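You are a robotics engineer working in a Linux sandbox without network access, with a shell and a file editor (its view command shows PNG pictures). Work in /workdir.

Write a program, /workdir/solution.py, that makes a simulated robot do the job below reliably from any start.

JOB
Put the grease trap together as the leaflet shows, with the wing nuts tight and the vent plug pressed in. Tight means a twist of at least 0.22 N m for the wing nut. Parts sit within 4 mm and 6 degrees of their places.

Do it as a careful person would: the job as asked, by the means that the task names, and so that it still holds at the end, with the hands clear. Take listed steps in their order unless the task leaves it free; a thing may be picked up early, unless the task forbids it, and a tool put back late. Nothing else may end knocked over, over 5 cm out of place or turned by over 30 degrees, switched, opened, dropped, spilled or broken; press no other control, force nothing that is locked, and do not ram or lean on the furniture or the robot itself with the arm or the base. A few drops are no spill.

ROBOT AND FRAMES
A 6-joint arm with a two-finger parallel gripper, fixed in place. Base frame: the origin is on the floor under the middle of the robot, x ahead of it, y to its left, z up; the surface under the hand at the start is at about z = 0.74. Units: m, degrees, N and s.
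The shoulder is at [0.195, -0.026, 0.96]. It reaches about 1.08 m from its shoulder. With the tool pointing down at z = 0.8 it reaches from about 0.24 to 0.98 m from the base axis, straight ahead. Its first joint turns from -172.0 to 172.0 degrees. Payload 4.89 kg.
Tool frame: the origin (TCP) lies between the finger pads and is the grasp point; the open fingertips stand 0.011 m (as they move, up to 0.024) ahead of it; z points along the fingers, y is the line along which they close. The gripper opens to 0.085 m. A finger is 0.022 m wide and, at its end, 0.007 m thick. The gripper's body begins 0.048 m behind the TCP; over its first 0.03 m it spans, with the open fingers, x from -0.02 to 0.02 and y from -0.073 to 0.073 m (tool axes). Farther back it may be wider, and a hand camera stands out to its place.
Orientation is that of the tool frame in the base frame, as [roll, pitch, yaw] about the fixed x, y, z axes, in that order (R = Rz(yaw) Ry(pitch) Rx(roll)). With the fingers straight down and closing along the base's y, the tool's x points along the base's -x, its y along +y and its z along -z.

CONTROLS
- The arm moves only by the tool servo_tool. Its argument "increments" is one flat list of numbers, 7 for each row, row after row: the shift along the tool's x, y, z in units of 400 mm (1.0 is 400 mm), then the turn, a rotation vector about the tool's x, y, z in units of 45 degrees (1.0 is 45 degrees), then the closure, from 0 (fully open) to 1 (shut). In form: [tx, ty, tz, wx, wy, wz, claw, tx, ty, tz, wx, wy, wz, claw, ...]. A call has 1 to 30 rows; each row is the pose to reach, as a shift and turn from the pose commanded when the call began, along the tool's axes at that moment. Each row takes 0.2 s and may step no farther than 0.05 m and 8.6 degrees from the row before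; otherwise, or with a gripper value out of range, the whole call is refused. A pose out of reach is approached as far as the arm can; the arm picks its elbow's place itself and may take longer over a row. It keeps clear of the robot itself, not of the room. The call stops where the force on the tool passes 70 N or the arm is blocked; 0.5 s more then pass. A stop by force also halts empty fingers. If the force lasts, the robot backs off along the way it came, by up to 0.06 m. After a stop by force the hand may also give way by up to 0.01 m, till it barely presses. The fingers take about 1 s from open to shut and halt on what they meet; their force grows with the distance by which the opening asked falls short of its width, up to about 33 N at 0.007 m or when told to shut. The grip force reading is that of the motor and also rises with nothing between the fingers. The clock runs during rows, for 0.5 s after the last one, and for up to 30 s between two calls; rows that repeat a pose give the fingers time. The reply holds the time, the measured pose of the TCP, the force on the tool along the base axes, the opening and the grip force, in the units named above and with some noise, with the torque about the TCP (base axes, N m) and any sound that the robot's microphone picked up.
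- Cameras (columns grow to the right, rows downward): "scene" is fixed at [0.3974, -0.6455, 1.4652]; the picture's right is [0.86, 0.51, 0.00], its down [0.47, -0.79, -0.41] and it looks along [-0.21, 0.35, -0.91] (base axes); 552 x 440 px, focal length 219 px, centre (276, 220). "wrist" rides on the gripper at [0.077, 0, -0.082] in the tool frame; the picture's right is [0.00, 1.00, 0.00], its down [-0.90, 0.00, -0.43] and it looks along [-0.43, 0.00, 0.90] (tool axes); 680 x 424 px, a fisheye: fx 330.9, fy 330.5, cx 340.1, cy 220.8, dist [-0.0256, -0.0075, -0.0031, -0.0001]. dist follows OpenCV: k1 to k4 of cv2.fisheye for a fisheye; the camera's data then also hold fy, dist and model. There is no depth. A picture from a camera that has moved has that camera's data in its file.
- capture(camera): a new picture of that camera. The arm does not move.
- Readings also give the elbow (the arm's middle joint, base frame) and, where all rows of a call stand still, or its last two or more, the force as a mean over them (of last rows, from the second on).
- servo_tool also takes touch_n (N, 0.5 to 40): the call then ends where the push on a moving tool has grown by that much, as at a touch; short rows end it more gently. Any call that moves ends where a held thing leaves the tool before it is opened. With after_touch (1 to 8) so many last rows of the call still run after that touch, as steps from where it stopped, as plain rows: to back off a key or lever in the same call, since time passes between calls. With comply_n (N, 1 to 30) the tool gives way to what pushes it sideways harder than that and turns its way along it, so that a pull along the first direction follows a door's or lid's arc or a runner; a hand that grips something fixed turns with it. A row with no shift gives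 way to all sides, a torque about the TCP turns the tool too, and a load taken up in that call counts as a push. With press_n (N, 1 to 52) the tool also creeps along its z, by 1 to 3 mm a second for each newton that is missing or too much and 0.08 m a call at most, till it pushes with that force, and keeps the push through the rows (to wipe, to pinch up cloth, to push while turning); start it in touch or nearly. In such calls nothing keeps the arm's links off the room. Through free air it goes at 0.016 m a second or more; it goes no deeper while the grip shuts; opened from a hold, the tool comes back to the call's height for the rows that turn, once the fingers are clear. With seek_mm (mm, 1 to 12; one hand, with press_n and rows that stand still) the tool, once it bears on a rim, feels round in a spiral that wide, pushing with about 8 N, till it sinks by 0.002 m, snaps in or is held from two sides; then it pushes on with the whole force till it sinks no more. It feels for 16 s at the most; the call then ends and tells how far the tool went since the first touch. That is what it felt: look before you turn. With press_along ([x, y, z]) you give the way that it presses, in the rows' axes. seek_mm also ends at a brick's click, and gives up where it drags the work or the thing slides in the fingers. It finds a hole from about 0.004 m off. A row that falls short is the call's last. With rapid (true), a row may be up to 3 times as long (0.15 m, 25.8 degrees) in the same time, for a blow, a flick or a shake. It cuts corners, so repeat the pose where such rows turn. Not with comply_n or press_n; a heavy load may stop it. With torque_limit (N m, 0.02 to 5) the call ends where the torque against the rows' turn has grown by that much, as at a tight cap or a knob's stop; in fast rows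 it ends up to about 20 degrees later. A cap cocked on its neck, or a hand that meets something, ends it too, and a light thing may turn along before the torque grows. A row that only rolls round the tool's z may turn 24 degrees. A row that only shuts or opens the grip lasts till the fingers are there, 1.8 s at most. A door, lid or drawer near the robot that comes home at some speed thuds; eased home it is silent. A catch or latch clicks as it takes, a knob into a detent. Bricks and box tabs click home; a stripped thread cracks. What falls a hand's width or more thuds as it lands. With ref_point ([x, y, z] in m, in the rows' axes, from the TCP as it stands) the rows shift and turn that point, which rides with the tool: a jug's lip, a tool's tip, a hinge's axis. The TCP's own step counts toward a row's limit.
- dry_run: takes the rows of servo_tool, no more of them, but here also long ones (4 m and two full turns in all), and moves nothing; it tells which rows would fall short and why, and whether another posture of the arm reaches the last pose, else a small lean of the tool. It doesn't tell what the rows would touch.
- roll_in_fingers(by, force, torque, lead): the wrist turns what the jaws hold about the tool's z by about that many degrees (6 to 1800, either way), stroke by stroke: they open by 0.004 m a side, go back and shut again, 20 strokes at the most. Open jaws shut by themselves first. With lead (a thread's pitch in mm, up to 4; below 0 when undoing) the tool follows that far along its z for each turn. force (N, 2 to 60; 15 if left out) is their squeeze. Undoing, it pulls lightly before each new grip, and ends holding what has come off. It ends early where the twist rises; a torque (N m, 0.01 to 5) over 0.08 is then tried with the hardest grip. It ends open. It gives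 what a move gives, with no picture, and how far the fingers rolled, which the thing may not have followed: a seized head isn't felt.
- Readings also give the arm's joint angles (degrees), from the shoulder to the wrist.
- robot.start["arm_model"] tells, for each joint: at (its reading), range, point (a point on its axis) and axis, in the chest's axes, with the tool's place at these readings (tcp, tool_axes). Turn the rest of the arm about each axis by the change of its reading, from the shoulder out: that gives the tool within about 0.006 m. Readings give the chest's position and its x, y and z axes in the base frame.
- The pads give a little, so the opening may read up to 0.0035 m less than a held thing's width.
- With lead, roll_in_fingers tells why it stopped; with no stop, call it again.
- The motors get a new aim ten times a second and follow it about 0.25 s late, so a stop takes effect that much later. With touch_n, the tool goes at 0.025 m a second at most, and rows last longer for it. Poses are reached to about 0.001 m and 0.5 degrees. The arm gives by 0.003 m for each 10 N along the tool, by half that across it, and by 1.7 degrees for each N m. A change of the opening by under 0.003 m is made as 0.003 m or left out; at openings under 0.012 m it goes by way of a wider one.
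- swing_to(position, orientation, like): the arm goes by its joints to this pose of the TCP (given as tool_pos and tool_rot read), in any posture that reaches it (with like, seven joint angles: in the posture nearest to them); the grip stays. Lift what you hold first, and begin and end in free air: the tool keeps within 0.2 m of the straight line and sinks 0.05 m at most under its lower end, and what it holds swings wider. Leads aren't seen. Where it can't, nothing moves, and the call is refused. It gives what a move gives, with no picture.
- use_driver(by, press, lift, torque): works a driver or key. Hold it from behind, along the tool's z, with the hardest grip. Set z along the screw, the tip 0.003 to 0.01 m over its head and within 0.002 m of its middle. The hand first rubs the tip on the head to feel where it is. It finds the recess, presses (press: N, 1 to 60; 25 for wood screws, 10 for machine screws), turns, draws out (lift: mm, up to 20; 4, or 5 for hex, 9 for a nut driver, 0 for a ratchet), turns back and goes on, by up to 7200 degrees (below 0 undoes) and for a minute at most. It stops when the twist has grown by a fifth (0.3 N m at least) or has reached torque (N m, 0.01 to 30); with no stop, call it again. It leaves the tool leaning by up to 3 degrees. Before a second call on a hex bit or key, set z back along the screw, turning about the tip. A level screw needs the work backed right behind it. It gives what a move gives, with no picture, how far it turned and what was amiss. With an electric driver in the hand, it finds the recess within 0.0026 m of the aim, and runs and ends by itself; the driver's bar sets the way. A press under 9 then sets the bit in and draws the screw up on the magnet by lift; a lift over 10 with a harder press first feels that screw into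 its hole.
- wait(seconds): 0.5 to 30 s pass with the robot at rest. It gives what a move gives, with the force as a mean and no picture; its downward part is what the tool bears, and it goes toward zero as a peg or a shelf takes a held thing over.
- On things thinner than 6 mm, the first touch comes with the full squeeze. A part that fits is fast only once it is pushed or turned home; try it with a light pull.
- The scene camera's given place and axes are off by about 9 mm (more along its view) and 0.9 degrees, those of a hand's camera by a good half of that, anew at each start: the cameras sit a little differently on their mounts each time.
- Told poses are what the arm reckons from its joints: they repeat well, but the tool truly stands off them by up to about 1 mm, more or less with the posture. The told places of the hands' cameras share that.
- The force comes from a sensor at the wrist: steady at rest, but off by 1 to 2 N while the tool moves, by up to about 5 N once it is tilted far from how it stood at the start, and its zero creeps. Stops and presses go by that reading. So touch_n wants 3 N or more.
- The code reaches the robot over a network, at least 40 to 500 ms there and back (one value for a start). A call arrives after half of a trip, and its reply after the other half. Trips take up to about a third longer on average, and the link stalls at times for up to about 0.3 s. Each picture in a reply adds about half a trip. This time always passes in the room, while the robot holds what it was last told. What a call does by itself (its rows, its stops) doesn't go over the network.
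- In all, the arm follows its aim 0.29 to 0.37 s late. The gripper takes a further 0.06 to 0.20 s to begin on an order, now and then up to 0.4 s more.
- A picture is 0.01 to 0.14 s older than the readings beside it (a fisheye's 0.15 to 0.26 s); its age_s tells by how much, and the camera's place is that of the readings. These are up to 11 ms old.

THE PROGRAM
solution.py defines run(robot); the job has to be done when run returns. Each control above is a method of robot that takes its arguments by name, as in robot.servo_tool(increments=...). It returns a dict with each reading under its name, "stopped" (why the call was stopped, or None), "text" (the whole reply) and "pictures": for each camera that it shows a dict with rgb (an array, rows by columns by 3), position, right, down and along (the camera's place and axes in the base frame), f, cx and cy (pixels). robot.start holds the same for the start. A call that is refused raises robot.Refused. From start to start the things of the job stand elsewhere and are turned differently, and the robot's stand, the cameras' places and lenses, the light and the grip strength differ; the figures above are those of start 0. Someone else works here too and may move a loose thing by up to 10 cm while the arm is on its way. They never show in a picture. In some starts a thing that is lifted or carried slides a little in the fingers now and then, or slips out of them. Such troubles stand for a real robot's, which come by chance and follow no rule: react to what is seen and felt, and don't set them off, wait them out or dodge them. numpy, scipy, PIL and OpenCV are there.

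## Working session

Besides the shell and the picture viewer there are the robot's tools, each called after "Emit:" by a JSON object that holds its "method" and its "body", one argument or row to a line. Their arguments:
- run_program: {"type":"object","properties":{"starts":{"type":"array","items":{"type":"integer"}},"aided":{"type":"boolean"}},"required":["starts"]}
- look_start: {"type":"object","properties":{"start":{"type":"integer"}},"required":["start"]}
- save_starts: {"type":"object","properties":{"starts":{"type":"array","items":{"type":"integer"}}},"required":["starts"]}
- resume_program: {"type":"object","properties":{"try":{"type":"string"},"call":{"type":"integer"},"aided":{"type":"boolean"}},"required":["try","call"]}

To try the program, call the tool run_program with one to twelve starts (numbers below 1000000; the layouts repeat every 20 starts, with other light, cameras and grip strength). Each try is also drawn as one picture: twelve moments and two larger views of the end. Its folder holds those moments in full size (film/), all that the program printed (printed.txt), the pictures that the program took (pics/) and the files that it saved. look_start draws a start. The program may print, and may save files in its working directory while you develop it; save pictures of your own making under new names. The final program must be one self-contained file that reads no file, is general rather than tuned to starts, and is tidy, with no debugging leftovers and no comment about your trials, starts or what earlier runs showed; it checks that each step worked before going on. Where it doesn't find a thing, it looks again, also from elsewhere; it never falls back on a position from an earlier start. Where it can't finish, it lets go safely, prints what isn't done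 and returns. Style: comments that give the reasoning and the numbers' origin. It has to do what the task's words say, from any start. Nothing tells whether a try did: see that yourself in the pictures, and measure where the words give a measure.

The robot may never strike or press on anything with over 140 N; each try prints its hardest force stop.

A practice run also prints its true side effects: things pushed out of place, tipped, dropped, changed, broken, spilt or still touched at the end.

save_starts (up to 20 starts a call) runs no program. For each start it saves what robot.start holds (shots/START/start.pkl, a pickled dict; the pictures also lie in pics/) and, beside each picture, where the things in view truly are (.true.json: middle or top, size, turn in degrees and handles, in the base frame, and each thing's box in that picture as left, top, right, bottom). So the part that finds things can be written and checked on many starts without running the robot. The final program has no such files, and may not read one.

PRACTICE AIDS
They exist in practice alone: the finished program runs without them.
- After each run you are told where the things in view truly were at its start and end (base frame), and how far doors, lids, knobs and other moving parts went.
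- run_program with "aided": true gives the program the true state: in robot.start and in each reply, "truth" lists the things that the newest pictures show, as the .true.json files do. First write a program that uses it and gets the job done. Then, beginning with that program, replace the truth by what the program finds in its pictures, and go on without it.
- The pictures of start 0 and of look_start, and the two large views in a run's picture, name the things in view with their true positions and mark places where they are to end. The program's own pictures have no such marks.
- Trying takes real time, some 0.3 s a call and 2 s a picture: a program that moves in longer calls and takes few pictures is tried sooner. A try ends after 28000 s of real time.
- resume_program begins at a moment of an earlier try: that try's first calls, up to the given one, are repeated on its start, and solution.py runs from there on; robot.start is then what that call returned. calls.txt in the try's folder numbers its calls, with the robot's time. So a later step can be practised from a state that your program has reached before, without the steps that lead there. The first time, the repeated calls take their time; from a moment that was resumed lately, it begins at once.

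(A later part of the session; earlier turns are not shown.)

```bash
cd /workdir/dev; cat p2_view.py p2b_search.py
```

```text
# ----------------------------------------------------------------------------------------------
# Pictures
# ----------------------------------------------------------------------------------------------

# Middle hue and half width of each paint, in degrees, after white balance.
HUES = {"red": (0, 11), "orange": (21, 11), "yellow": (44, 12), "brass": (43, 16), "green": (138, 35),
        "blue": (219, 20)}


class View:
    """One picture with its camera. mount is the hand camera's correction (shift and rotation vector
    in its own axes); all of that camera's views share the one array."""

    def __init__(self, picture, mount=None, tool=None, opening=FULL_OPENING):
        self.picture, self.tool, self.screens = picture, tool, finger_boxes(opening)
        self.mount = np.zeros(6) if mount is None else mount
        u, _, vt = np.linalg.svd(np.stack([picture["right"], picture["down"], picture["along"]], 1))
        self.told = Pose(picture["position"], u @ vt)
        self.fisheye = picture.get("model") == "fisheye"
        self.focal = np.array([picture["f"], picture.get("fy", picture["f"])])
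        self.centre = np.array([picture["cx"], picture["cy"]]) - 0.5
        self.size = np.array(picture["rgb"].shape[1::-1])
        self.channels = {}

    @property
    def camera(self):
        return self.told * Pose(self.mount[:3], spin(self.mount[3:]))

    def bend(self, angle):
        k, a2 = self.picture["dist"], angle * angle
        return angle * (1 + a2 * (k[0] + a2 * (k[1] + a2 * (k[2] + a2 * k[3]))))

    def project(self, points):
        q = self.camera.inverse()(points)
        if self.fisheye:
            r = np.hypot(q[..., 0], q[..., 1]) + 1e-12
            scale = self.bend(np.minimum(np.arctan2(r, q[..., 2]), 1.5)) / r
        else:
            scale = 1 / np.maximum(q[..., 2], 1e-3)
        return q[..., :2] * scale[..., None] * self.focal + self.centre

    def rays(self, pixels):
        q = (np.reshape(pixels, (-1, 2)) - self.centre) / self.focal
        if not self.fisheye:
            return unit(np.c_[q, np.ones(len(q))]) @ self.camera.R.T
        r = np.linalg.norm(q, axis=1)
        angle = r.copy()
        for _ in range(6):
            angle += r - self.bend(angle)
        return np.c_[unit(q) * np.sin(angle)[:, None], np.cos(angle)] @ self.camera.R.T

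    def on_level(self, pixels, z):
        """Where the pixels' sight lines meet the level z."""
        eye, rays = self.camera.p, self.rays(pixels)
        return eye + rays * ((z - eye[2]) / np.minimum(rays[:, 2], -1e-3))[:, None]

    def shows(self, points, margin=1.5 * MM):
        """Whether points lie in the picture (the fisheye's is a disc) and aren't behind the fingers."""
        pixels = self.project(points)
        inside = ((pixels > 3) & (pixels < self.size - 4)).all(1)
        if self.fisheye:
            inside &= np.linalg.norm(pixels - self.centre, axis=1) < 0.47 * self.size[0]
        if self.tool is not None:
            back = self.tool.inverse()
            inside &= ~blocked(back(self.camera.p), back(points), self.screens, margin)
        return inside

    def behind(self, screens):
        """This view, less what lies behind these boxes in the tool frame, in place of the fingers."""
        view = copy.copy(self)
        view.screens = screens
        return view

    def balanced(self):
        """The picture without its colour cast. Most of the room is grey, so the median tint is the cast."""
        if "rgb" not in self.channels:
            rgb = cv2.GaussianBlur(self.picture["rgb"].astype(np.float32), (0, 0), 0.7)
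            mid = rgb[(rgb.min(2) > 35) & (rgb.max(2) < 235)]
            tint = np.median(mid / mid.mean(1, keepdims=True), 0) if len(mid) > 100 else np.ones(3)
            self.channels["rgb"] = (rgb / tint).astype(np.float32)
        return self.channels["rgb"]

    def channel(self, name):
        """The brightness for "grey"; for a paint's name, how strongly each pixel is coloured with it.
        That strength mixes linearly in the blur, so its steepest step lies on the true contour."""
        if name not in self.channels:
            if name == "grey":
                image = cv2.GaussianBlur(self.picture["rgb"].astype(np.float32).mean(2), (0, 0), 0.6)
            else:
                hue, saturation, value = cv2.split(cv2.cvtColor(self.balanced(), cv2.COLOR_RGB2HSV))
                middle, width = HUES[name]
                near = np.clip((1.5 * width - np.abs(wrap(hue - middle))) / (0.5 * width), 0, 1)
                image = near * saturation * value
            self.channels[name] = image.astype(np.float32)
        return self.channels[name]


def silhouette(view, pose, solids, step):
    """The outer contour of a union of convex solids as the view sees it, in the thing's own frame."""
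    eye = pose.inverse()(view.camera.p)
    ahead = unit(np.vstack(solids).mean(0) - eye)
    right = unit(np.cross(ahead, np.eye(3)[np.argmin(np.abs(ahead))]))
    frame = np.stack([right, np.cross(right, ahead)], 1)

    def flat(points):
        return ((points - eye) @ frame / np.maximum((points - eye) @ ahead, 1e-3)[:, None] * 1000).astype(np.float32)

    orders = [cv2.convexHull(flat(s), returnPoints=False)[:, 0] for s in solids]
    hulls = [flat(s)[order] for s, order in zip(solids, orders)]
    contour = NO_EDGES
    for i, (solid, order) in enumerate(zip(solids, orders)):
        edges = sum((line(solid[a], solid[b], -1, step) for a, b in zip(np.roll(order, 1), order)), NO_EDGES)
        for j, hull in enumerate(hulls):
            if j != i:
                edges = edges.where([cv2.pointPolygonTest(hull, (float(u), float(v)), True) < -2
                                     for u, v in flat(edges.points)])
        contour += edges
    return contour


class Trace:
    """A model's edges in one view, each matched with the steepest step within reach pixels across it."""

    def __init__(self, view, pose, edges, channel, reach):
        self.view = view
        edges = edges.where(view.shows(pose(edges.points)))
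        self.edges = edges
        points = pose(edges.points)
        at = view.project(points)
        along = unit(view.project(points + 1e-4 * edges.along @ pose.R.T) - at)
        self.across = np.c_[-along[:, 1], along[:, 0]]
        offsets = np.arange(-reach - 1, reach + 1.01, 0.5)
        grid = (at[:, None, None] + offsets[None, :, None, None] * self.across[:, None, None]
                + np.array([-1, 0, 1])[None, None, :, None] * along[:, None, None])
        profile = map_coordinates(view.channel(channel), [grid[..., 1], grid[..., 0]], order=1, mode="nearest").mean(2)
        slope, offsets = profile[:, 2:] - profile[:, :-2], offsets[1:-1]
        slope = np.where(edges.sign[:, None] == 0, np.abs(slope), slope * edges.sign[:, None])
        peak = np.zeros_like(slope)
        peak[:, 1:-1] = (slope[:, 1:-1] >= slope[:, :-2]) & (slope[:, 1:-1] > slope[:, 2:])
        # The root and the fall-off let a fair step near the model win over a glaring one farther off.
        merit = peak * np.sqrt(np.maximum(slope, 0)) * (1 - 0.5 * (offsets / (reach + 1)) ** 2)
        k, i = np.clip(merit.argmax(1), 1, len(offsets) - 2), np.arange(len(at))
        before, top, after = slope[i, k - 1], slope[i, k], slope[i, k + 1]
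        shift = np.clip(0.25 * (before - after) / np.minimum(before - 2 * top + after, -1e-6), -0.5, 0.5)
        self.found = at + (offsets[k] + shift)[:, None] * self.across
        self.weight = np.clip((top - 2.0) / 4.0, 0, 1) * peak[i, k]      # steps under 2 grey levels are grain

    def misses(self, pose):
        return ((self.view.project(pose(self.edges.points)) - self.found) * self.across).sum(1)


class Fit:
    """A fitted pose. support is the share of the visible edge points that lie on an edge of the picture."""

    def __init__(self, pose, traces, agree):
        self.pose, self.traces = pose, traces
        self.count = sum(len(a) for a in agree)
        self.support = sum(a.sum() for a in agree) / max(self.count, 1)


def fit_edges(views, thing, pose, leeway, reaches, calibrate=False):
    """Moves a thing's model till its edges lie on those in the pictures (robust Gauss-Newton).
    leeway: how far it may be off along and about its own x, y, z (mm, degrees). reaches: the search
    width in pixels of each round. With calibrate, the hand camera's mount is fitted as well."""
    mount = views[0].mount
    start = mount.copy()
    # The seventh unknown is the blur's bias: it moves every edge toward its dark side by part of a pixel.
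    scale = np.r_[np.array(leeway[:3]) * MM, np.radians(leeway[3:]), 0.3]
    if calibrate:
        scale = np.r_[scale, [8 * MM] * 3, [np.radians(0.9)] * 3]      # the data sheet's mount errors
    free = np.flatnonzero(scale)
    x = np.zeros(len(scale))

    def placed(x):
        if calibrate:
            mount[:] = x[7:] * scale[7:] + start
        return pose * Pose(x[:3] * scale[:3], spin(x[3:6] * scale[3:6]))

    def misses(x):
        now = placed(x)
        return np.concatenate([t.misses(now) + t.edges.sign * x[6] * -scale[6] for t in traces])

    for reach in reaches:
        now = placed(x)
        traces = [Trace(view, now, edges, channel, reach) for view in views
                  for edges, channel in thing.outlines(view, now)]
        weight = np.concatenate([t.weight for t in traces])
        for _ in range(4):
            miss = misses(x)
            slopes = np.stack([(misses(x + 1e-3 * np.eye(len(x))[k]) - miss) / 1e-3 for k in free], 1)
            # Neighbouring points share their errors, so each counts as if it were good to 1 pixel only.
            w = weight / (1 + (miss / max(0.5, reach / 4)) ** 2)
            x[free] -= np.linalg.solve(slopes.T * w @ slopes + np.eye(len(free)), slopes.T * w @ miss + x[free])
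    agree = (np.abs(misses(x)) < 1.0) & (weight > 0.2)
    return Fit(placed(x), traces, np.split(agree, np.cumsum([len(t.weight) for t in traces])[:-1]))


def edge_field(views, grid, z, channel, power):
    """The direction in which a channel rises, as complex numbers on a level grid, averaged over the
    views. Only what truly lies at that level falls on the same cell in all of them. With power 2
    the angle is doubled, which makes a step up and a step down count alike."""
    points = np.dstack([grid, np.full(grid.shape[:2], z)])
    total, count = 0, 0
    for view in views:
        pixels = view.project(points).astype(np.float32)
        image = cv2.GaussianBlur(cv2.remap(view.channel(channel), pixels, None, cv2.INTER_LINEAR), (0, 0), 0.8)
        slope = (cv2.Sobel(image, -1, 1, 0) + 1j * cv2.Sobel(image, -1, 0, 1)) / 8
        seen = view.shows(points[::3, ::3].reshape(-1, 3), 5 * MM).reshape(points[::3, ::3].shape[:2])
        seen = cv2.resize(seen.astype(np.float32), slope.shape, interpolation=cv2.INTER_LINEAR) > 0.99
        total, count = total + seen * (slope / (np.abs(slope) + 2.5)) ** power, count + seen
    return (total / np.maximum(count, min(2, len(views)))).astype(np.complex64)


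def candidates(views, thing, middle, span, most):
    """The upright poses, within span of middle and at its level, whose cues match the views best."""
    size = np.abs(thing.corners[:, :2]).max()
    cell = np.clip(size / 12, 1.5 * MM, 3 * MM)
    n = next_fast_len(int(2 * (span + size) / cell))
    steps = (np.arange(n) - n // 2) * cell
    grid = np.dstack(np.meshgrid(steps, steps)) + middle[:2]
    groups = []
    for edges, channel in thing.cues:
        for z, power in {(p[2], 1 if s else 2) for p, s in zip(edges.points, edges.sign)}:
            part = edges.where((edges.points[:, 2] == z) & ((edges.sign == 0) == (power == 2)))
            outward = (part.along[:, 1] - 1j * part.along[:, 0]) * np.where(part.sign, part.sign, 1)
            field = fft2(edge_field(views, grid, middle[2] + z, channel, power))
            groups.append((field, (part.points[:, 0] + 1j * part.points[:, 1]) / cell, outward, power))
    best, best_yaw = np.full((n, n), -np.inf), np.zeros((n, n))
    for yaw in np.arange(0, min(max(thing.period, 1), 180), np.degrees(1.5 * cell / size)):
        turned, spectrum = np.exp(1j * np.radians(yaw)), 0
        for field, places, outward, power in groups:
            kernel = np.zeros((n, n), np.complex64)
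            at = np.round(places * turned)
            np.add.at(kernel, (at.imag.astype(int), at.real.astype(int)), (outward * turned) ** power)
            spectrum = spectrum + field * np.conj(fft2(kernel))
        score = ifft2(spectrum).real / sum(len(group[1]) for group in groups)
        best_yaw[score > best] = yaw
        best = np.maximum(best, score)
    best[np.linalg.norm(grid - middle[:2], axis=2) > span] = 0
    found = []
    while len(found) < most and best.max() > 0.15:
        peak = np.unravel_index(best.argmax(), best.shape)
        found.append(upright([*grid[peak], middle[2]], best_yaw[peak])); found[-1].score = best.max()
        best[np.linalg.norm(grid - grid[peak], axis=2) < max(0.5 * size, 15 * MM)] = 0
    return found
```

Emit:
{"method": "run_program", "body": {
  "starts": [0,2,4,5,6,8,9,10,11,12,13,17],
  "aided": true
}}

```text
start 0: the program ran to its end; ended at 675 s after 242 calls; force stops 0; side effects: none; picture: runs/011_start0/film.png
truly, at the start (base frame, m): grease trap tank middle [0.356, -0.631, 0.806], turned -137.0 degrees; blue baffle middle [0.22, -0.901, 0.791], turned -51.0 degrees; yellow baffle middle [0.144, -0.808, 0.791], turned -51.0 degrees; green baffle middle [0.182, -0.854, 0.791], turned -51.0 degrees; strainer basket middle [0.109, -0.726, 0.789], turned -141.0 degrees; skimming cup middle [0.028, -0.793, 0.776], turned -141.0 degrees; inlet pipe middle [0.118, -0.965, 0.771], turned -141.0 degrees; outlet pipe middle [0.064, -0.9, 0.786], turned -141.0 degrees; trap lid middle [0.696, -0.358, 0.771], turned 12.0 degrees; wing nut middle [0.352, -0.459, 0.751], turned 45.0 degrees; wing nut middle [0.487, -0.44, 0.754], turned -133.0 degrees; wing nut middle [0.531, -0.481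, 0.754], turned -133.0 degrees; wing nut middle [0.575, -0.522, 0.754], turned -133.0 degrees; vent plug middle [0.618, -0.563, 0.758], turned -133.0 degrees
truly, at the end (base frame, m): grease trap tank middle [0.356, -0.631, 0.806], turned -137.0 degrees; trap lid middle [0.357, -0.631, 0.871], turned -137.0 degrees; wing nut middle [0.288, -0.761, 0.871], turned 174.0 degrees; wing nut middle [0.487, -0.44, 0.754], turned -133.0 degrees; wing nut middle [0.531, -0.481, 0.754], turned -133.0 degrees; wing nut middle [0.574, -0.522, 0.754], turned -133.0 degrees; vent plug middle [0.618, -0.563, 0.758], turned -133.0 degrees; grease trap parts tray middle [0.585, -0.423, 0.748], turned -133.0 degrees; grease trap leaflet middle [0.634, -0.806, 0.873], turned -136.0 degrees
Stopped, as the wing nut didn't go into its place. Not done: wing nut, wing nut, wing nut, wing nut, vent plug.

start 2: the program ran to its end; ended at 733 s after 282 calls; force stops 0; side effects: none; picture: runs/011_start2/film.png
truly, at the start (base frame, m): grease trap tank middle [0.528, 0.494, 0.806], turned 51.0 degrees; blue baffle middle [0.842, 0.399, 0.791], turned 47.0 degrees; yellow baffle middle [0.76, 0.311, 0.791], turned 47.0 degrees; green baffle middle [0.801, 0.355, 0.791], turned 47.0 degrees; strainer basket middle [0.684, 0.266, 0.789], turned -43.0 degrees; skimming cup middle [0.761, 0.194, 0.776], turned -43.0 degrees; inlet pipe middle [0.919, 0.307, 0.771], turned -43.0 degrees; outlet pipe middle [0.862, 0.244, 0.786], turned -43.0 degrees; trap lid middle [0.316, 0.838, 0.771], turned -156.0 degrees; wing nut middle [0.359, 0.507, 0.751], turned 83.0 degrees; wing nut middle [0.368, 0.621, 0.754], turned -45.0 degrees; wing nut middle [0.411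, 0.663, 0.754], turned -45.0 degrees; wing nut middle [0.453, 0.706, 0.754], turned -45.0 degrees; vent plug middle [0.495, 0.748, 0.758], turned -45.0 degrees
truly, at the end (base frame, m): grease trap tank middle [0.528, 0.494, 0.806], turned 51.0 degrees; green baffle middle [0.575, 0.553, 0.797], turned 51.0 degrees; outlet pipe middle [0.592, 0.573, 0.802], turned -7.0 degrees; trap lid middle [0.527, 0.493, 0.871], turned 51.0 degrees; wing nut middle [0.359, 0.507, 0.751], turned 83.0 degrees; wing nut middle [0.578, 0.632, 0.867], turned -73.0 degrees; wing nut middle [0.453, 0.706, 0.754], turned -44.0 degrees; vent plug middle [0.496, 0.749, 0.758], turned -45.0 degrees; grease trap parts tray middle [0.354, 0.72, 0.748], turned -45.0 degrees; grease trap leaflet middle [0.847, 0.661, 0.873], turned -43.0 degrees
Stopped, as the wing nut didn't go into its place. Not done: wing nut, wing nut, wing nut, vent plug.

start 4: the program ran to its end; ended at 1230 s after 420 calls; force stops 0; side effects: none; picture: runs/011_start4/film.png
truly, at the start (base frame, m): grease trap tank middle [0.586, -0.273, 0.806], turned -5.0 degrees; blue baffle middle [0.719, -0.481, 0.791], turned 23.0 degrees; yellow baffle middle [0.608, -0.527, 0.791], turned 23.0 degrees; green baffle middle [0.664, -0.504, 0.791], turned 23.0 degrees; strainer basket middle [0.52, -0.537, 0.789], turned -67.0 degrees; skimming cup middle [0.561, -0.634, 0.776], turned -67.0 degrees; inlet pipe middle [0.752, -0.597, 0.771], turned -67.0 degrees; outlet pipe middle [0.673, -0.63, 0.786], turned -67.0 degrees; trap lid middle [0.569, 0.14, 0.771], turned 32.0 degrees; wing nut middle [0.524, -0.072, 0.754], turned -149.0 degrees; wing nut middle [0.589, -0.013, 0.754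], turned -69.0 degrees; wing nut middle [0.645, 0.008, 0.754], turned -69.0 degrees; wing nut middle [0.701, 0.03, 0.754], turned -69.0 degrees; vent plug middle [0.757, 0.052, 0.758], turned -69.0 degrees; grease trap parts tray middle [0.617, 0.083, 0.748], turned -69.0 degrees
truly, at the end (base frame, m): grease trap tank middle [0.586, -0.273, 0.806], turned -5.0 degrees; outlet pipe middle [0.688, -0.281, 0.802], turned -12.0 degrees; trap lid middle [0.587, -0.272, 0.871], turned -5.0 degrees; wing nut middle [0.453, -0.213, 0.873], turned -41.0 degrees; wing nut middle [0.72, -0.333, 0.867], turned 16.0 degrees; wing nut middle [0.445, -0.308, 0.867], turned -14.0 degrees; wing nut middle [0.728, -0.237, 0.867], turned 17.0 degrees; vent plug middle [0.758, 0.052, 0.758], turned -69.0 degrees; grease trap parts tray middle [0.63, -0.567, 0.752], turned -67.0 degrees; grease trap leaflet middle [0.958, -0.239, 0.873], turned -93.0 degrees
Stopped, as the wing nut couldn't be made out from near by. Not done: wing nut, vent plug.

start 5: the program ran to its end; ended at 956 s after 336 calls; force stops 0; side effects: none; picture: runs/011_start5/film.png
truly, at the start (base frame, m): grease trap tank middle [0.646, -0.116, 0.806], turned 173.0 degrees; blue baffle middle [0.809, -0.357, 0.791], turned -2.0 degrees; yellow baffle middle [0.689, -0.352, 0.791], turned -2.0 degrees; green baffle middle [0.749, -0.355, 0.791], turned -2.0 degrees; strainer basket middle [0.605, -0.324, 0.789], turned -92.0 degrees; skimming cup middle [0.601, -0.429, 0.776], turned -92.0 degrees; inlet pipe middle [0.79, -0.476, 0.771], turned -92.0 degrees; outlet pipe middle [0.705, -0.473, 0.786], turned -92.0 degrees; trap lid middle [0.695, 0.346, 0.771], turned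 67.0 degrees; wing nut middle [0.558, 0.048, 0.751], turned -116.0 degrees; vent plug middle [0.845, 0.13, 0.758], turned -90.0 degrees
truly, at the end (base frame, m): grease trap tank middle [0.646, -0.116, 0.806], turned 173.0 degrees; trap lid middle [0.647, -0.116, 0.871], turned 173.0 degrees; wing nut middle [0.514, -0.052, 0.872], turned -146.0 degrees; wing nut middle [0.789, -0.084, 0.867], turned 51.0 degrees; wing nut middle [0.503, -0.147, 0.867], turned 16.0 degrees; wing nut middle [0.786, 0.13, 0.754], turned -89.0 degrees; vent plug middle [0.846, 0.131, 0.758], turned -90.0 degrees; grease trap parts tray middle [0.726, 0.21, 0.748], turned -90.0 degrees; grease trap leaflet middle [1.024, -0.138, 0.873], turned -90.0 degrees
Stopped, as the wing nut didn't go into its place. Not done: wing nut, wing nut, vent plug.

start 6: the program ran to its end; ended at 1030 s after 399 calls; force stops 0; side effects: none; picture: runs/011_start6/film.png
truly, at the start (base frame, m): grease trap tank middle [0.456, 0.483, 0.806], turned 40.0 degrees; blue baffle middle [0.707, 0.372, 0.791], turned 51.0 degrees; yellow baffle middle [0.631, 0.279, 0.791], turned 51.0 degrees; green baffle middle [0.669, 0.325, 0.791], turned 51.0 degrees; strainer basket middle [0.557, 0.229, 0.789], turned -39.0 degrees; skimming cup middle [0.639, 0.163, 0.776], turned -39.0 degrees; inlet pipe middle [0.79, 0.284, 0.771], turned -39.0 degrees; outlet pipe middle [0.736, 0.219, 0.786], turned -39.0 degrees; trap lid middle [0.296, 0.835, 0.768], turned 42.0 degrees; wing nut middle [0.235, 0.382, 0.751], turned -144.0 degrees; wing nut middle [0.283, 0.641, 0.754], turned -47.0 degrees; wing nut middle [0.327, 0.681, 0.754], turned -47.0 degrees; wing nut middle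 [0.371, 0.722, 0.754], turned -47.0 degrees; vent plug middle [0.415, 0.763, 0.758], turned -47.0 degrees; grease trap parts tray middle [0.669, 0.254, 0.752], turned -39.0 degrees
truly, at the end (base frame, m): grease trap tank middle [0.456, 0.483, 0.806], turned 40.0 degrees; blue baffle middle [0.399, 0.434, 0.797], turned 40.0 degrees; yellow baffle middle [0.454, 0.481, 0.797], turned 40.0 degrees; green baffle middle [0.513, 0.531, 0.797], turned 40.0 degrees; strainer basket middle [0.427, 0.459, 0.795], turned -49.0 degrees; skimming cup middle [0.483, 0.507, 0.807], turned -45.0 degrees; inlet pipe middle [0.79, 0.284, 0.771], turned -39.0 degrees; outlet pipe middle [0.676, 0.183, 0.76], turned 177.0 degrees; trap lid middle [0.296, 0.835, 0.768], turned 42.0 degrees; wing nut middle [0.235, 0.382, 0.751], turned -144.0 degrees; wing nut middle [0.283, 0.641, 0.754], turned -47.0 degrees; wing nut middle [0.327, 0.681, 0.754], turned -47.0 degrees; wing nut middle [0.371, 0.722, 0.754], turned -47.0 degrees; vent plug middle [0.415, 0.763, 0.758], turned -47.0 degrees; grease trap parts tray middle [0.669, 0.254, 0.752], turned -39.0 degrees; grease trap leaflet middle [0.743, 0.637, 0.873], turned -44.0 degrees
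Stopped, as the outlet pipe couldn't be made out from near by. Not done: outlet pipe, inlet pipe, lid, wing nut, wing nut, wing nut, wing nut, vent plug.

start 8: the program ran to its end; ended at 806 s after 302 calls; force stops 0; side effects: none; picture: runs/011_start8/film.png
truly, at the start (base frame, m): grease trap tank middle [0.638, -0.103, 0.806], turned -38.0 degrees; blue baffle middle [0.817, -0.405, 0.791], turned -4.0 degrees; yellow baffle middle [0.698, -0.396, 0.791], turned -4.0 degrees; green baffle middle [0.758, -0.4, 0.791], turned -4.0 degrees; strainer basket middle [0.615, -0.364, 0.789], turned -94.0 degrees; skimming cup middle [0.607, -0.469, 0.776], turned -94.0 degrees; inlet pipe middle [0.793, -0.523, 0.771], turned -94.0 degrees; outlet pipe middle [0.708, -0.517, 0.786], turned -94.0 degrees; trap lid middle [0.814, 0.304, 0.771], turned -5.0 degrees; wing nut middle [0.5, 0.159, 0.751], turned -143.0 degrees; wing nut middle [0.665, 0.13, 0.754], turned -90.0 degrees; wing nut middle [0.725, 0.13, 0.754], turned -90.0 degrees; wing nut middle [0.785, 0.13, 0.754], turned -90.0 degrees; vent plug middle [0.845, 0.13, 0.758], turned -90.0 degrees
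truly, at the end (base frame, m): grease trap tank middle [0.638, -0.102, 0.806], turned -39.0 degrees; trap lid middle [0.64, -0.102, 0.871], turned -39.0 degrees; wing nut middle [0.499, 0.158, 0.751], turned -143.0 degrees; wing nut middle [0.775, -0.152, 0.867], turned 15.0 degrees; wing nut middle [0.726, 0.13, 0.754], turned -90.0 degrees; wing nut middle [0.5, -0.053, 0.872], turned 30.0 degrees; vent plug middle [0.846, 0.13, 0.758], turned -90.0 degrees; grease trap parts tray middle [0.726, 0.21, 0.748], turned -90.0 degrees
Stopped, as the wing nut didn't go into its place. Not done: wing nut, wing nut, wing nut, vent plug.

start 9: the program ran to its end; ended at 747 s after 286 calls; force stops 0; side effects: none; picture: runs/011_start9/film.png
truly, at the start (base frame, m): grease trap tank middle [0.542, 0.472, 0.806], turned -111.0 degrees; blue baffle middle [0.799, 0.364, 0.791], turned 41.0 degrees; yellow baffle middle [0.709, 0.285, 0.791], turned 41.0 degrees; green baffle middle [0.754, 0.324, 0.791], turned 41.0 degrees; strainer basket middle [0.628, 0.248, 0.789], turned -49.0 degrees; skimming cup middle [0.697, 0.169, 0.776], turned -49.0 degrees; inlet pipe middle [0.867, 0.264, 0.771], turned -49.0 degrees; outlet pipe middle [0.803, 0.208, 0.786], turned -49.0 degrees; trap lid middle [0.338, 0.863, 0.771], turned 6.0 degrees; wing nut middle [0.293, 0.485, 0.751], turned 178.0 degrees; wing nut middle [0.378, 0.633, 0.754], turned -45.0 degrees; wing nut middle [0.421, 0.675, 0.754], turned -45.0 degrees; wing nut middle [0.463, 0.718, 0.754], turned -45.0 degrees; vent plug middle [0.505, 0.76, 0.758], turned -45.0 degrees; grease trap parts tray middle [0.364, 0.732, 0.748], turned -45.0 degrees
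truly, at the end (base frame, m): grease trap tank middle [0.542, 0.472, 0.806], turned -111.0 degrees; trap lid middle [0.543, 0.471, 0.871], turned -111.0 degrees; wing nut middle [0.293, 0.485, 0.751], turned 178.0 degrees; wing nut middle [0.547, 0.618, 0.873], turned -31.0 degrees; wing nut middle [0.463, 0.718, 0.754], turned -46.0 degrees; vent plug middle [0.505, 0.76, 0.758], turned -45.0 degrees; grease trap parts tray middle [0.364, 0.732, 0.748], turned -45.0 degrees; grease trap leaflet middle [0.82, 0.644, 0.873], turned -55.0 degrees
Stopped, as the wing nut didn't go into its place. Not done: wing nut, wing nut, wing nut, vent plug.

start 10: the program ran to its end; ended at 921 s after 323 calls; force stops 0; side effects: none; picture: runs/011_start10/film.png
truly, at the start (base frame, m): grease trap tank middle [0.557, 0.006, 0.806], turned 9.0 degrees; blue baffle middle [0.668, -0.232, 0.791], turned 8.0 degrees; yellow baffle middle [0.549, -0.247, 0.791], turned 8.0 degrees; green baffle middle [0.608, -0.24, 0.791], turned 8.0 degrees; strainer basket middle [0.461, -0.234, 0.789], turned -82.0 degrees; skimming cup middle [0.475, -0.338, 0.776], turned -82.0 degrees; inlet pipe middle [0.669, -0.352, 0.771], turned -82.0 degrees; outlet pipe middle [0.585, -0.364, 0.786], turned -82.0 degrees; trap lid middle [0.565, 0.389, 0.771], turned -9.0 degrees; wing nut middle [0.485, 0.188, 0.754], turned -160.0 degrees; wing nut middle [0.555, 0.234, 0.754], turned -89.0 degrees; wing nut middle [0.615, 0.236, 0.754], turned -89.0 degrees; wing nut middle [0.675, 0.237, 0.754], turned -89.0 degrees; vent plug middle [0.735, 0.239, 0.758], turned -89.0 degrees; grease trap leaflet middle [0.897, -0.055, 0.873], turned -94.0 degrees; grease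 trap parts tray middle [0.56, -0.291, 0.752], turned -82.0 degrees
truly, at the end (base frame, m): grease trap tank middle [0.556, 0.006, 0.806], turned 9.0 degrees; trap lid middle [0.556, 0.007, 0.871], turned 9.0 degrees; wing nut middle [0.484, 0.19, 0.754], turned -160.0 degrees; wing nut middle [0.427, -0.062, 0.867], turned -148.0 degrees; wing nut middle [0.7, -0.02, 0.872], turned 103.0 degrees; vent plug middle [0.735, 0.239, 0.758], turned -89.0 degrees; grease trap parts tray middle [0.613, 0.317, 0.748], turned -89.0 degrees
Stopped, as the fingers met something on the way down to the wing nut. Not done: wing nut, wing nut, vent plug.

start 11: the program ran to its end; ended at 1195 s after 397 calls; force stops 0; side effects: none; picture: runs/011_start11/film.png
truly, at the start (base frame, m): grease trap tank middle [0.436, 0.476, 0.806], turned 58.0 degrees; blue baffle middle [0.716, 0.341, 0.791], turned 53.0 degrees; yellow baffle middle [0.643, 0.245, 0.791], turned 53.0 degrees; green baffle middle [0.679, 0.293, 0.791], turned 53.0 degrees; strainer basket middle [0.572, 0.193, 0.789], turned -37.0 degrees; skimming cup middle [0.655, 0.129, 0.776], turned -37.0 degrees; inlet pipe middle [0.802, 0.256, 0.771], turned -37.0 degrees; outlet pipe middle [0.751, 0.188, 0.786], turned -37.0 degrees; trap lid middle [0.134, 0.753, 0.771], turned 46.0 degrees; wing nut middle [0.189, 0.385, 0.751], turned 73.0 degrees; wing nut middle [0.272, 0.598, 0.754], turned -45.0 degrees; wing nut middle [0.315, 0.64, 0.754], turned -45.0 degrees; wing nut middle [0.357, 0.682, 0.754], turned -45.0 degrees; vent plug middle [0.399, 0.725, 0.758], turned -45.0 degrees; grease trap parts tray middle [0.258, 0.696, 0.748], turned -45.0 degrees
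truly, at the end (base frame, m): grease trap tank middle [0.436, 0.476, 0.806], turned 58.0 degrees; green baffle middle [0.476, 0.54, 0.797], turned 58.0 degrees; trap lid middle [0.437, 0.475, 0.871], turned 58.0 degrees; wing nut middle [0.55, 0.567, 0.867], turned 82.0 degrees; wing nut middle [0.469, 0.618, 0.867], turned -69.0 degrees; wing nut middle [0.321, 0.385, 0.867], turned 80.0 degrees; vent plug middle [0.4, 0.726, 0.758], turned -40.0 degrees; grease trap parts tray middle [0.258, 0.697, 0.748], turned -45.0 degrees; grease trap leaflet middle [0.705, 0.651, 0.873], turned -44.0 degrees
Stopped, as the vent plug didn't go into its place. Not done: vent plug.

start 12: the program ran to its end; ended at 1103 s after 400 calls; force stops 0; side effects: none; picture: runs/011_start12/film.png
truly, at the start (base frame, m): grease trap tank middle [0.692, -0.055, 0.806], turned -170.0 degrees; blue baffle middle [0.81, -0.315, 0.791], turned 1.0 degrees; yellow baffle middle [0.69, -0.318, 0.791], turned 1.0 degrees; green baffle middle [0.75, -0.316, 0.791], turned 1.0 degrees; strainer basket middle [0.605, -0.295, 0.789], turned -89.0 degrees; skimming cup middle [0.607, -0.4, 0.776], turned -89.0 degrees; inlet pipe middle [0.798, -0.435, 0.771], turned -89.0 degrees; outlet pipe middle [0.713, -0.437, 0.786], turned -89.0 degrees; trap lid middle [0.782, 0.367, 0.771], turned 163.0 degrees; wing nut middle [0.611, 0.089, 0.751], turned 87.0 degrees; wing nut middle [0.68, 0.188, 0.754], turned -91.0 degrees; wing nut middle [0.74, 0.187, 0.754], turned -91.0 degrees; wing nut middle [0.8, 0.186, 0.754], turned -91.0 degrees; vent plug middle [0.86, 0.184, 0.758], turned -91.0 degrees
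truly, at the end (base frame, m): grease trap tank middle [0.691, -0.055, 0.806], turned -170.0 degrees; outlet pipe middle [0.591, -0.073, 0.802], turned -34.0 degrees; trap lid middle [0.691, -0.056, 0.871], turned -170.0 degrees; wing nut middle [0.835, -0.079, 0.867], turned -146.0 degrees; wing nut middle [0.547, -0.031, 0.867], turned -149.0 degrees; wing nut middle [0.564, -0.126, 0.867], turned -149.0 degrees; wing nut middle [0.819, 0.016, 0.867], turned -143.0 degrees; vent plug middle [0.86, 0.184, 0.758], turned -94.0 degrees; grease trap parts tray middle [0.742, 0.267, 0.748], turned -91.0 degrees; grease trap leaflet middle [1.053, -0.039, 0.873], turned -83.0 degrees
Stopped, as the vent plug didn't go into its place. Not done: vent plug.

start 13: the program ran to its end; ended at 210 s after 73 calls; force stops 0; side effects: none; picture: runs/011_start13/film.png
truly, at the start (base frame, m): grease trap tank middle [0.623, -0.426, 0.806], turned -48.0 degrees; blue baffle middle [0.497, -0.659, 0.791], turned -25.0 degrees; yellow baffle middle [0.388, -0.607, 0.791], turned -25.0 degrees; green baffle middle [0.442, -0.633, 0.791], turned -25.0 degrees; strainer basket middle [0.322, -0.548, 0.789], turned -115.0 degrees; skimming cup middle [0.277, -0.643, 0.776], turned -115.0 degrees; inlet pipe middle [0.431, -0.761, 0.771], turned -115.0 degrees; outlet pipe middle [0.355, -0.724, 0.786], turned -115.0 degrees; trap lid middle [0.897, -0.116, 0.771], turned -23.0 degrees; wing nut middle [0.6, -0.217, 0.751], turned 61.0 degrees; wing nut middle [0.765, -0.22, 0.754], turned -130.0 degrees; wing nut middle [0.811, -0.259, 0.754], turned -130.0 degrees; wing nut middle [0.856, -0.298, 0.754], turned -130.0 degrees
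truly, at the end (base frame, m): grease trap tank middle [0.623, -0.426, 0.806], turned -48.0 degrees; blue baffle middle [0.497, -0.659, 0.791], turned -25.0 degrees; yellow baffle middle [0.4, -0.579, 0.792], turned -25.0 degrees; green baffle middle [0.442, -0.633, 0.791], turned -25.0 degrees; strainer basket middle [0.322, -0.548, 0.789], turned -115.0 degrees; skimming cup middle [0.277, -0.643, 0.776], turned -115.0 degrees; inlet pipe middle [0.431, -0.761, 0.771], turned -115.0 degrees; outlet pipe middle [0.355, -0.724, 0.786], turned -115.0 degrees; trap lid middle [0.897, -0.116, 0.771], turned -23.0 degrees; grease trap parts tray middle [0.373, -0.65, 0.752], turned -115.0 degrees
Stopped, as the yellow baffle didn't go into its place. Not done: yellow baffle, green baffle, blue baffle, strainer basket, skimming cup, outlet pipe, inlet pipe, lid, wing nut, wing nut, wing nut, wing nut, vent plug.

start 17: the program ran to its end; ended at 206 s after 100 calls; force stops 0; side effects: none; picture: runs/011_start17/film.png
truly, at the start (base frame, m): grease trap tank middle [0.464, 0.538, 0.806], turned 65.0 degrees; blue baffle middle [0.79, 0.428, 0.791], turned 40.0 degrees; yellow baffle middle [0.697, 0.352, 0.791], turned 40.0 degrees; green baffle middle [0.743, 0.39, 0.791], turned 40.0 degrees; strainer basket middle [0.616, 0.316, 0.789], turned -50.0 degrees; skimming cup middle [0.683, 0.236, 0.776], turned -50.0 degrees; inlet pipe middle [0.855, 0.326, 0.771], turned -50.0 degrees; outlet pipe middle [0.789, 0.272, 0.786], turned -50.0 degrees; trap lid middle [0.202, 0.853, 0.771], turned 68.0 degrees; wing nut middle [0.191, 0.601, 0.751], turned 65.0 degrees; wing nut middle [0.308, 0.704, 0.754], turned -45.0 degrees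; wing nut middle [0.35, 0.746, 0.754], turned -45.0 degrees; wing nut middle [0.392, 0.788, 0.754], turned -45.0 degrees; vent plug middle [0.435, 0.831, 0.758], turned -45.0 degrees
truly, at the end (base frame, m): grease trap tank middle [0.464, 0.538, 0.806], turned 65.0 degrees; blue baffle middle [0.79, 0.428, 0.791], turned 40.0 degrees; yellow baffle middle [0.697, 0.352, 0.791], turned 40.0 degrees; green baffle middle [0.743, 0.39, 0.791], turned 40.0 degrees; strainer basket middle [0.616, 0.316, 0.789], turned -50.0 degrees; skimming cup middle [0.683, 0.236, 0.776], turned -50.0 degrees; inlet pipe middle [0.855, 0.326, 0.771], turned -50.0 degrees; outlet pipe middle [0.789, 0.272, 0.786], turned -50.0 degrees; trap lid middle [0.202, 0.853, 0.771], turned 68.0 degrees; wing nut middle [0.189, 0.602, 0.751], turned -96.0 degrees; wing nut middle [0.308, 0.704, 0.754], turned -45.0 degrees; wing nut middle [0.35, 0.746, 0.754], turned -45.0 degrees; wing nut middle [0.392, 0.788, 0.754], turned -45.0 degrees; vent plug middle [0.435, 0.831, 0.758], turned -45.0 degrees; grease trap parts tray middle [0.293, 0.803, 0.748], turned -45.0 degrees
```

```bash
cd /workdir/runs; grep EXP -A1 011_start17/calls.log | grep -v '^--' | grep '^#' | cut -c1-150; for s in 0 2 4 5 6 8 9 10 11 12 13; do echo "== $s"; grep -n TROUBLE 011_start$s/calls.log | cut -c1-110 | uniq -f2 -c; done
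```

```text
# EXP 30 0 w 0.0141 0.0141 rel yaw 18.954012060181327 tilt 1 off [-1.  0. 29.]
# EXP 45 0 w 0.0141 0.0141 rel yaw 14.84491491731849 tilt 1 off [ 3.  1. 29.]
# EXP 60 0 w 0.0141 0.0141 rel yaw 20.153770373293924 tilt 0 off [ 1. -1. 29.]
# EXP 75 0 w 0.0355 0.0355 rel yaw 75.06479942645561 tilt 0 off [ 0.  0. 29.]
# EXP 90 0 w 0.0355 0.0355 rel yaw 89.99938251168825 tilt 0 off [ 1.  1. 29.]
# EXP 45 -25 w 0.0141 0.0141 rel yaw 17.95504737300925 tilt 1 off [ 0.  0. 29.]
# EXP 60 -25 w 0.0141 0.0141 rel yaw 12.099606069559627 tilt 1 off [-1. -1. 29.]
# EXP 90 -25 w 0.0355 0.0355 rel yaw 89.92522897494257 tilt 1 off [ 1.  1. 29.]
# EXP 60 20 w 0.0141 0.0141 rel yaw 17.98036764590654 tilt 0 off [-2.  0. 30.]
# EXP 90 20 w 0.0355 0.0355 rel yaw 89.89135628932632 tilt 0 off [ 0.  0. 30.]
== 0
      1 335:# TROUBLE the wing nut doesn't run down its thread
      4 364:# TROUBLE the wing nut didn't go into its place
== 2
      1 384:# TROUBLE the wing nut doesn't run down its thread
      4 412:# TROUBLE the wing nut didn't go into its place
== 4
      1 139:# TROUBLE the arm was stopped: stopped in row 7: the held thing left the tool; the commanded pose is now t
      1 529:# TROUBLE the wing nut doesn't run down its thread
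      4 562:# TROUBLE the wing nut couldn't be made out from near by
== 5
      1 445:# TROUBLE the wing nut doesn't run down its thread
      4 480:# TROUBLE the wing nut didn't go into its place
== 6
      1 211:# TROUBLE the arm was stopped: stopped in row 6: the held thing left the tool; the commanded pose is now t
      4 293:# TROUBLE the outlet pipe couldn't be made out from near by
== 8
      1 45:# TROUBLE the arm was stopped: stopped in row 7: the held thing left the tool; the commanded pose is now th
      1 410:# TROUBLE the wing nut doesn't run down its thread
      4 438:# TROUBLE the wing nut didn't go into its place
== 9
      1 383:# TROUBLE the wing nut doesn't run down its thread
      4 417:# TROUBLE the wing nut didn't go into its place
== 10
      1 445:# TROUBLE the wing nut doesn't run down its thread
      1 460:# TROUBLE the fingers missed the wing nut
      3 473:# TROUBLE the fingers met something on the way down to the wing nut
== 11
      5 541:# TROUBLE the vent plug didn't go into its place
== 12
      5 552:# TROUBLE the vent plug didn't go into its place
== 13
      5 57:# TROUBLE the yellow baffle didn't go into its place
```

```bash
cd /workdir/runs; cat ../dev/cl.py; n=$(grep -n TROUBLE 011_start0/calls.log | head -1 | cut -d: -f1); sed -n "$((n-22)),$((n+3))p" 011_start0/calls.log | cut -c1-260
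```

```text
import sys,re
# compact log: cl.py RUN first last [all]
L=open(f'/workdir/runs/{sys.argv[1]}/calls.log').read().split('\n'); n=0
for l in L:
    if l[:1].isdigit(): n=int(l.split()[0])
    if not int(sys.argv[2])<=n<=int(sys.argv[3]): continue
    if 'capture' in l: continue
    if l[:1].isdigit() and len(sys.argv)<5 and not ('touch_n' in l or 'press_n' in l or 'stopped' in l): continue
    l=re.sub(r"stopped in row (\d+): ",r"@\1 ",l).replace("'press_along': ''","").replace("'","").replace(', ',' ').replace('; the commanded pose is now the measured one','')
    l=re.sub(r' t[\d.]+ ',' ',l); l=re.sub(r' g[\d.]+ j[-\d.]+','',l)
    print((f'{n}' if l[:1]=='#' else '')+l[:230])
185 t490.6 r3 {'touch_n': 5} p[0.2893, -0.7608, 0.9065] [-179.9, 0.1, -166.6] F[0.1, 0.5, 1.0] M0.0 w0.014 g33.0 j-96.4 
186 t492.1 r3  p[0.2893, -0.7608, 0.9066] [-179.9, 0.1, -166.6] F[0.07, 0.4, 1.03] M0.01 w0.014 g33.0 j-96.4 
187 t493.8 r8 {'touch_n': 5} p[0.2886, -0.7604, 0.9013] [179.9, 0.0, -166.6] F[-1.5, 2.3, -1.1] M-0.02 w0.0137 g32.8 j-96.4 stopped in row 5: TOUCH
# down [-0.3 0.5 7.6 | 0.10 0.07 0.03]
188 t500.6 r8 {'press_n': 8, 'press_along': '', 'seek_mm': 5} p[0.2881, -0.7608, 0.8944] [-179.1, 0.5, -166.1] F[-1.75, 2.03, 7.24] M0.01 w0.0133 g33.1 j-97.1 the tool went since the first touch: [-0.0003, 0.0002, -0.0003] | stopped in row 8: it sank and bears
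# sought [-0.7 -0.1 0.7 | -0.90 -0.43 0.53]
189 t502.3 r2  p[0.2882, -0.7608, 0.8945] [-179.1, 0.5, -166.1] F[0.1, 0.11, 0.51] M0.0 w0.0304 g0.0 j-97.1 
190 t503.8 r3  p[0.2891, -0.7605, 0.8912] [179.9, 0.2, -166.6] F[0.22, 0.5, 0.71] M0.0 w0.0304 g0.0 j-96.4 
191 t505.2 r3  p[0.2899, -0.76, 0.8914] [179.9, 0.2, -166.6] F[0.14, 0.13, 0.72] M0.0 w0.0304 g0.0 j-96.4 
192 t507.1 r2  p[0.2902, -0.7607, 0.8914] [-179.9, 0.2, -166.6] F[0.34, -1.72, 0.87] M-0.01 w0.0133 g32.9 j-96.3 
193 t509.0 r5 {'press_n': 4, 'press_along': ''} p[0.2902, -0.7607, 0.8913] [-179.9, 0.2, -166.6] F[0.48, -1.39, 3.1] M-0.02 w0.0133 g32.6 j-96.4 
194 t512.5 r11 {'press_n': 4, 'torque_limit': 0.15} p[0.2886, -0.7597, 0.8907] [179.7, 0.3, -67.9] F[-4.4, 1.2, 4.5] M0.0 w0.0133 g32.8 j165.0 
195 t514.8 r2  p[0.2885, -0.7597, 0.8907] [179.8, 0.3, -68.0] F[0.0, 0.29, 0.6] M-0.03 w0.0464 g0.1 j165.1 
196 t521.6 r21 {'torque_limit': 0.12} p[0.2888, -0.7608, 0.8882] [179.7, 0.2, -58.7] F[-0.4, 0.1, 0.6] M-0.05 w0.0133 g32.5 j155.8 stopped in row 20: the torque grew by the amount asked; the commanded pose is now the measured one
# bound 441 stopped in row 20: the torque grew by the amount asked; the commanded pose is now the measured one
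197 t523.5 r2  p[0.2888, -0.7608, 0.8881] [179.7, 0.2, -58.6] F[0.02, 0.22, 0.48] M-0.02 w0.0464 g0.1 j155.7 
198 t528.9 r21 {'torque_limit': 0.12} p[0.289, -0.7608, 0.8898] [-179.9, 0.1, 41.7] F[-1.2, 0.2, 0.6] M0.01 w0.0133 g33.3 j55.4 stopped in row 16: the torque grew by the amount asked; the commanded pose is now the measured one
# bound 631 stopped in row 16: the torque grew by the amount asked; the commanded pose is now the measured one
199 t530.8 r2  p[0.289, -0.7608, 0.8898] [-179.8, 0.1, 44.2] F[-0.15, 0.09, 0.3] M-0.02 w0.0464 g0.0 j52.9 
200 t536.6 r26 {'torque_limit': 0.12} p[0.2884, -0.7621, 0.8889] [-179.9, 0.3, 68.4] F[-0.4, -1.3, 1.3] M0.04 w0.0133 g33.5 j28.7 stopped in row 20: the torque grew by the amount asked; the commanded pose is now the measured one
# bound 923 stopped in row 20: the torque grew by the amount asked; the commanded pose is now the measured one
201 t538.5 r2  p[0.2885, -0.7621, 0.8889] [-179.8, 0.3, 72.2] F[-0.14, 0.23, 0.58] M0.0 w0.0464 g0.0 j24.9 
# TROUBLE the wing nut doesn't run down its thread
202 t540.5 r6  p[0.2887, -0.7624, 0.9301] [-179.8, 0.3, 72.2] F[-0.3, 0.4, 0.2] M-0.03 w0.0464 g0.0 j24.9 
# plan wing nut cost 5.9 tilt 0 j6 78
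203 t545.2 r15  p[0.5333, -0.4798, 0.9576] [-180.0, -0.2, 135.8] F[-0.22, -0.14, 0.6] M-0.01 w0.0852 g0.1 j-12.6 
```

```bash
cd /workdir/runs; for b in 010 011; do for d in ${b}_start*; do echo "$d: $(grep -E '^# (bound|tight)' $d/calls.log | sed -E 's/# bound ([0-9]+) stopped in row ([0-9]+).*/\1@\2/; s/# tight ([0-9.]+).*/T\1 |/' | tr '\n' ' ' | cut -c1-200)"; done; done; grep -n "torque_limit" 011_start12/calls.log | sed -n 1,14p | cut -c1-150; grep -n "torque_limit" 010_start0/calls.log | sed -n 1,5p | cut -c1-150
```

```text
010_start0: T0.380 | 
010_start10: 
010_start2: T0.390 | T0.360 | T0.330 | 
010_start3: T0.360 | 
010_start4: T0.450 | T0.450 | T0.340 | 
010_start5: T0.380 | 
010_start6: 
010_start7: T0.370 | 
010_start8: 
010_start9: 
011_start0: 441@20 631@16 923@20 
011_start10: 2219@19 T0.360 | 2244@17 T0.380 | 428@19 634@17 915@11 
011_start11: 2247@18 T0.340 | 2234@19 T0.320 | 2224@20 T0.340 | 424@13 2391@19 T0.370 | 
011_start12: 2244@17 T0.370 | 2224@19 T0.340 | 2235@19 T0.370 | 431@12 603@6 2568@19 T0.320 | 
011_start13: 
011_start17: 
011_start2: 445@18 2312@18 T0.340 | 429@17 699@11 969@3 
011_start4: 2231@19 T0.340 | 2225@19 T0.380 | 2237@19 T0.320 | 445@13 623@5 792@3 
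011_start5: 2233@19 T0.340 | 2245@17 T0.370 | 421@16 699@21 956@15 
011_start6: 
011_start8: 2218@20 T0.320 | 421@18 642@10 858@5 
011_start9: 2223@19 T0.380 | 432@10 753@8 989@10 
318:189 t461.0 r12 {'press_n': 4, 'torque_limit': 0.15} p[0.5655, -0.1272, 0.8907] [-179.6, -0.2, -14.0] F[5.5, 2.9, 3.8] M0.02 w0.0133 g23.8 j164.8 
320:191 t469.1 r21 {'torque_limit': 0.12} p[0.5648, -0.1269, 0.8884] [-179.6, -0.2, -13.8] F[6.66, 3.93, -0.04] M0.01 w0.0133 g23.9 j164.5 
321:192 t476.6 r21 {'torque_limit': 0.12} p[0.5649, -0.1269, 0.888] [-179.7, -0.2, -13.8] F[6.52, 3.44, 0.86] M0.04 w0.0136 g24.1 j164.6 
322:193 t483.4 r21 {'torque_limit': 0.12} p[0.5651, -0.127, 0.8878] [-179.6, -0.3, -14.0] F[6.41, 3.39, 0.26] M0.0 w0.0136 g23.9 j164.7 
323:194 t491.1 r21 {'torque_limit': 0.12} p[0.5651, -0.127, 0.8873] [-179.6, -0.4, -13.9] F[9.36, 3.34, 0.48] M0.02 w0.0136 g24.1 j164.6 
324:195 t498.0 r21 {'torque_limit': 0.12} p[0.565, -0.1269, 0.8868] [-179.7, -0.2, -13.8] F[6.71, 3.34, -0.04] M0.02 w0.0136 g23.8 j164.6 
325:196 t505.0 r21 {'torque_limit': 0.12} p[0.565, -0.127, 0.8864] [-179.5, -0.4, -13.9] F[9.92, 2.63, 0.25] M0.02 w0.0136 g23.8 j164.6 
326:197 t512.3 r21 {'torque_limit': 0.12} p[0.5649, -0.1267, 0.8855] [-179.7, -0.2, -13.9] F[6.5, 3.22, 0.45] M0.03 w0.0136 g23.8 j164.7 
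327:198 t519.3 r21 {'torque_limit': 0.12} p[0.5649, -0.1267, 0.8852] [-179.9, -0.3, -14.0] F[7.18, 2.79, 0.38] M0.02 w0.0136 g24.2 j164.9 
328:199 t526.6 r21 {'torque_limit': 0.12} p[0.5653, -0.127, 0.8848] [-179.6, -0.3, -14.0] F[10.01, 2.54, 0.21] M0.01 w0.0136 g23.5 j164.8 
329:200 t533.4 r21 {'torque_limit': 0.12} p[0.5651, -0.1268, 0.8843] [-179.7, -0.2, -14.0] F[6.78, 2.7, 0.0] M0.01 w0.0136 g23.7 j164.8 
330:201 t539.8 r21 {'torque_limit': 0.12} p[0.5642, -0.1263, 0.8838] [-180.0, -0.3, 56.4] F[0.3, -0.4, 0.8] M-0.04 w0.0136 g23.9 j94.4 stopped in row 
378:235 t606.4 r11 {'press_n': 4, 'torque_limit': 0.15} p[0.8206, 0.0166, 0.8903] [-179.7, -0.3, 6.2] F[5.8, 4.6, 3.3] M0.03 w0.0133 g24.4 j164.7 
380:237 t614.7 r21 {'torque_limit': 0.12} p[0.8204, 0.0164, 0.8892] [-179.8, -0.6, 6.2] F[8.72, 6.88, 0.56] M0.02 w0.0133 g24.0 j164.7 
400:232 t630.9 r11 {'press_n': 4, 'torque_limit': 0.15} p[0.2885, -0.7604, 0.8901] [179.7, 0.0, -68.0] F[-2.0, -1.8, 3.0] M0.03 w0.0133 g33.0 j165.1 
401:233 t637.2 r21 {'torque_limit': 0.12} p[0.2889, -0.7612, 0.889] [179.7, 0.0, -68.3] F[-2.65, -2.22, 0.5] M0.01 w0.0133 g32.6 j165.4 
402:234 t644.1 r21 {'torque_limit': 0.12} p[0.289, -0.7617, 0.8886] [180.0, -0.1, -68.1] F[-0.92, -5.84, 0.76] M0.01 w0.0133 g32.7 j165.2 
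403:235 t651.4 r21 {'torque_limit': 0.12} p[0.2889, -0.7613, 0.8881] [179.9, -0.2, -67.9] F[-1.84, -4.09, 0.42] M0.02 w0.0133 g32.8 j164.9 
404:236 t658.7 r21 {'torque_limit': 0.12} p[0.2889, -0.7613, 0.8876] [179.9, -0.1, -68.2] F[-1.46, -4.26, 0.43] M0.02 w0.0133 g32.6 j165.2 
```

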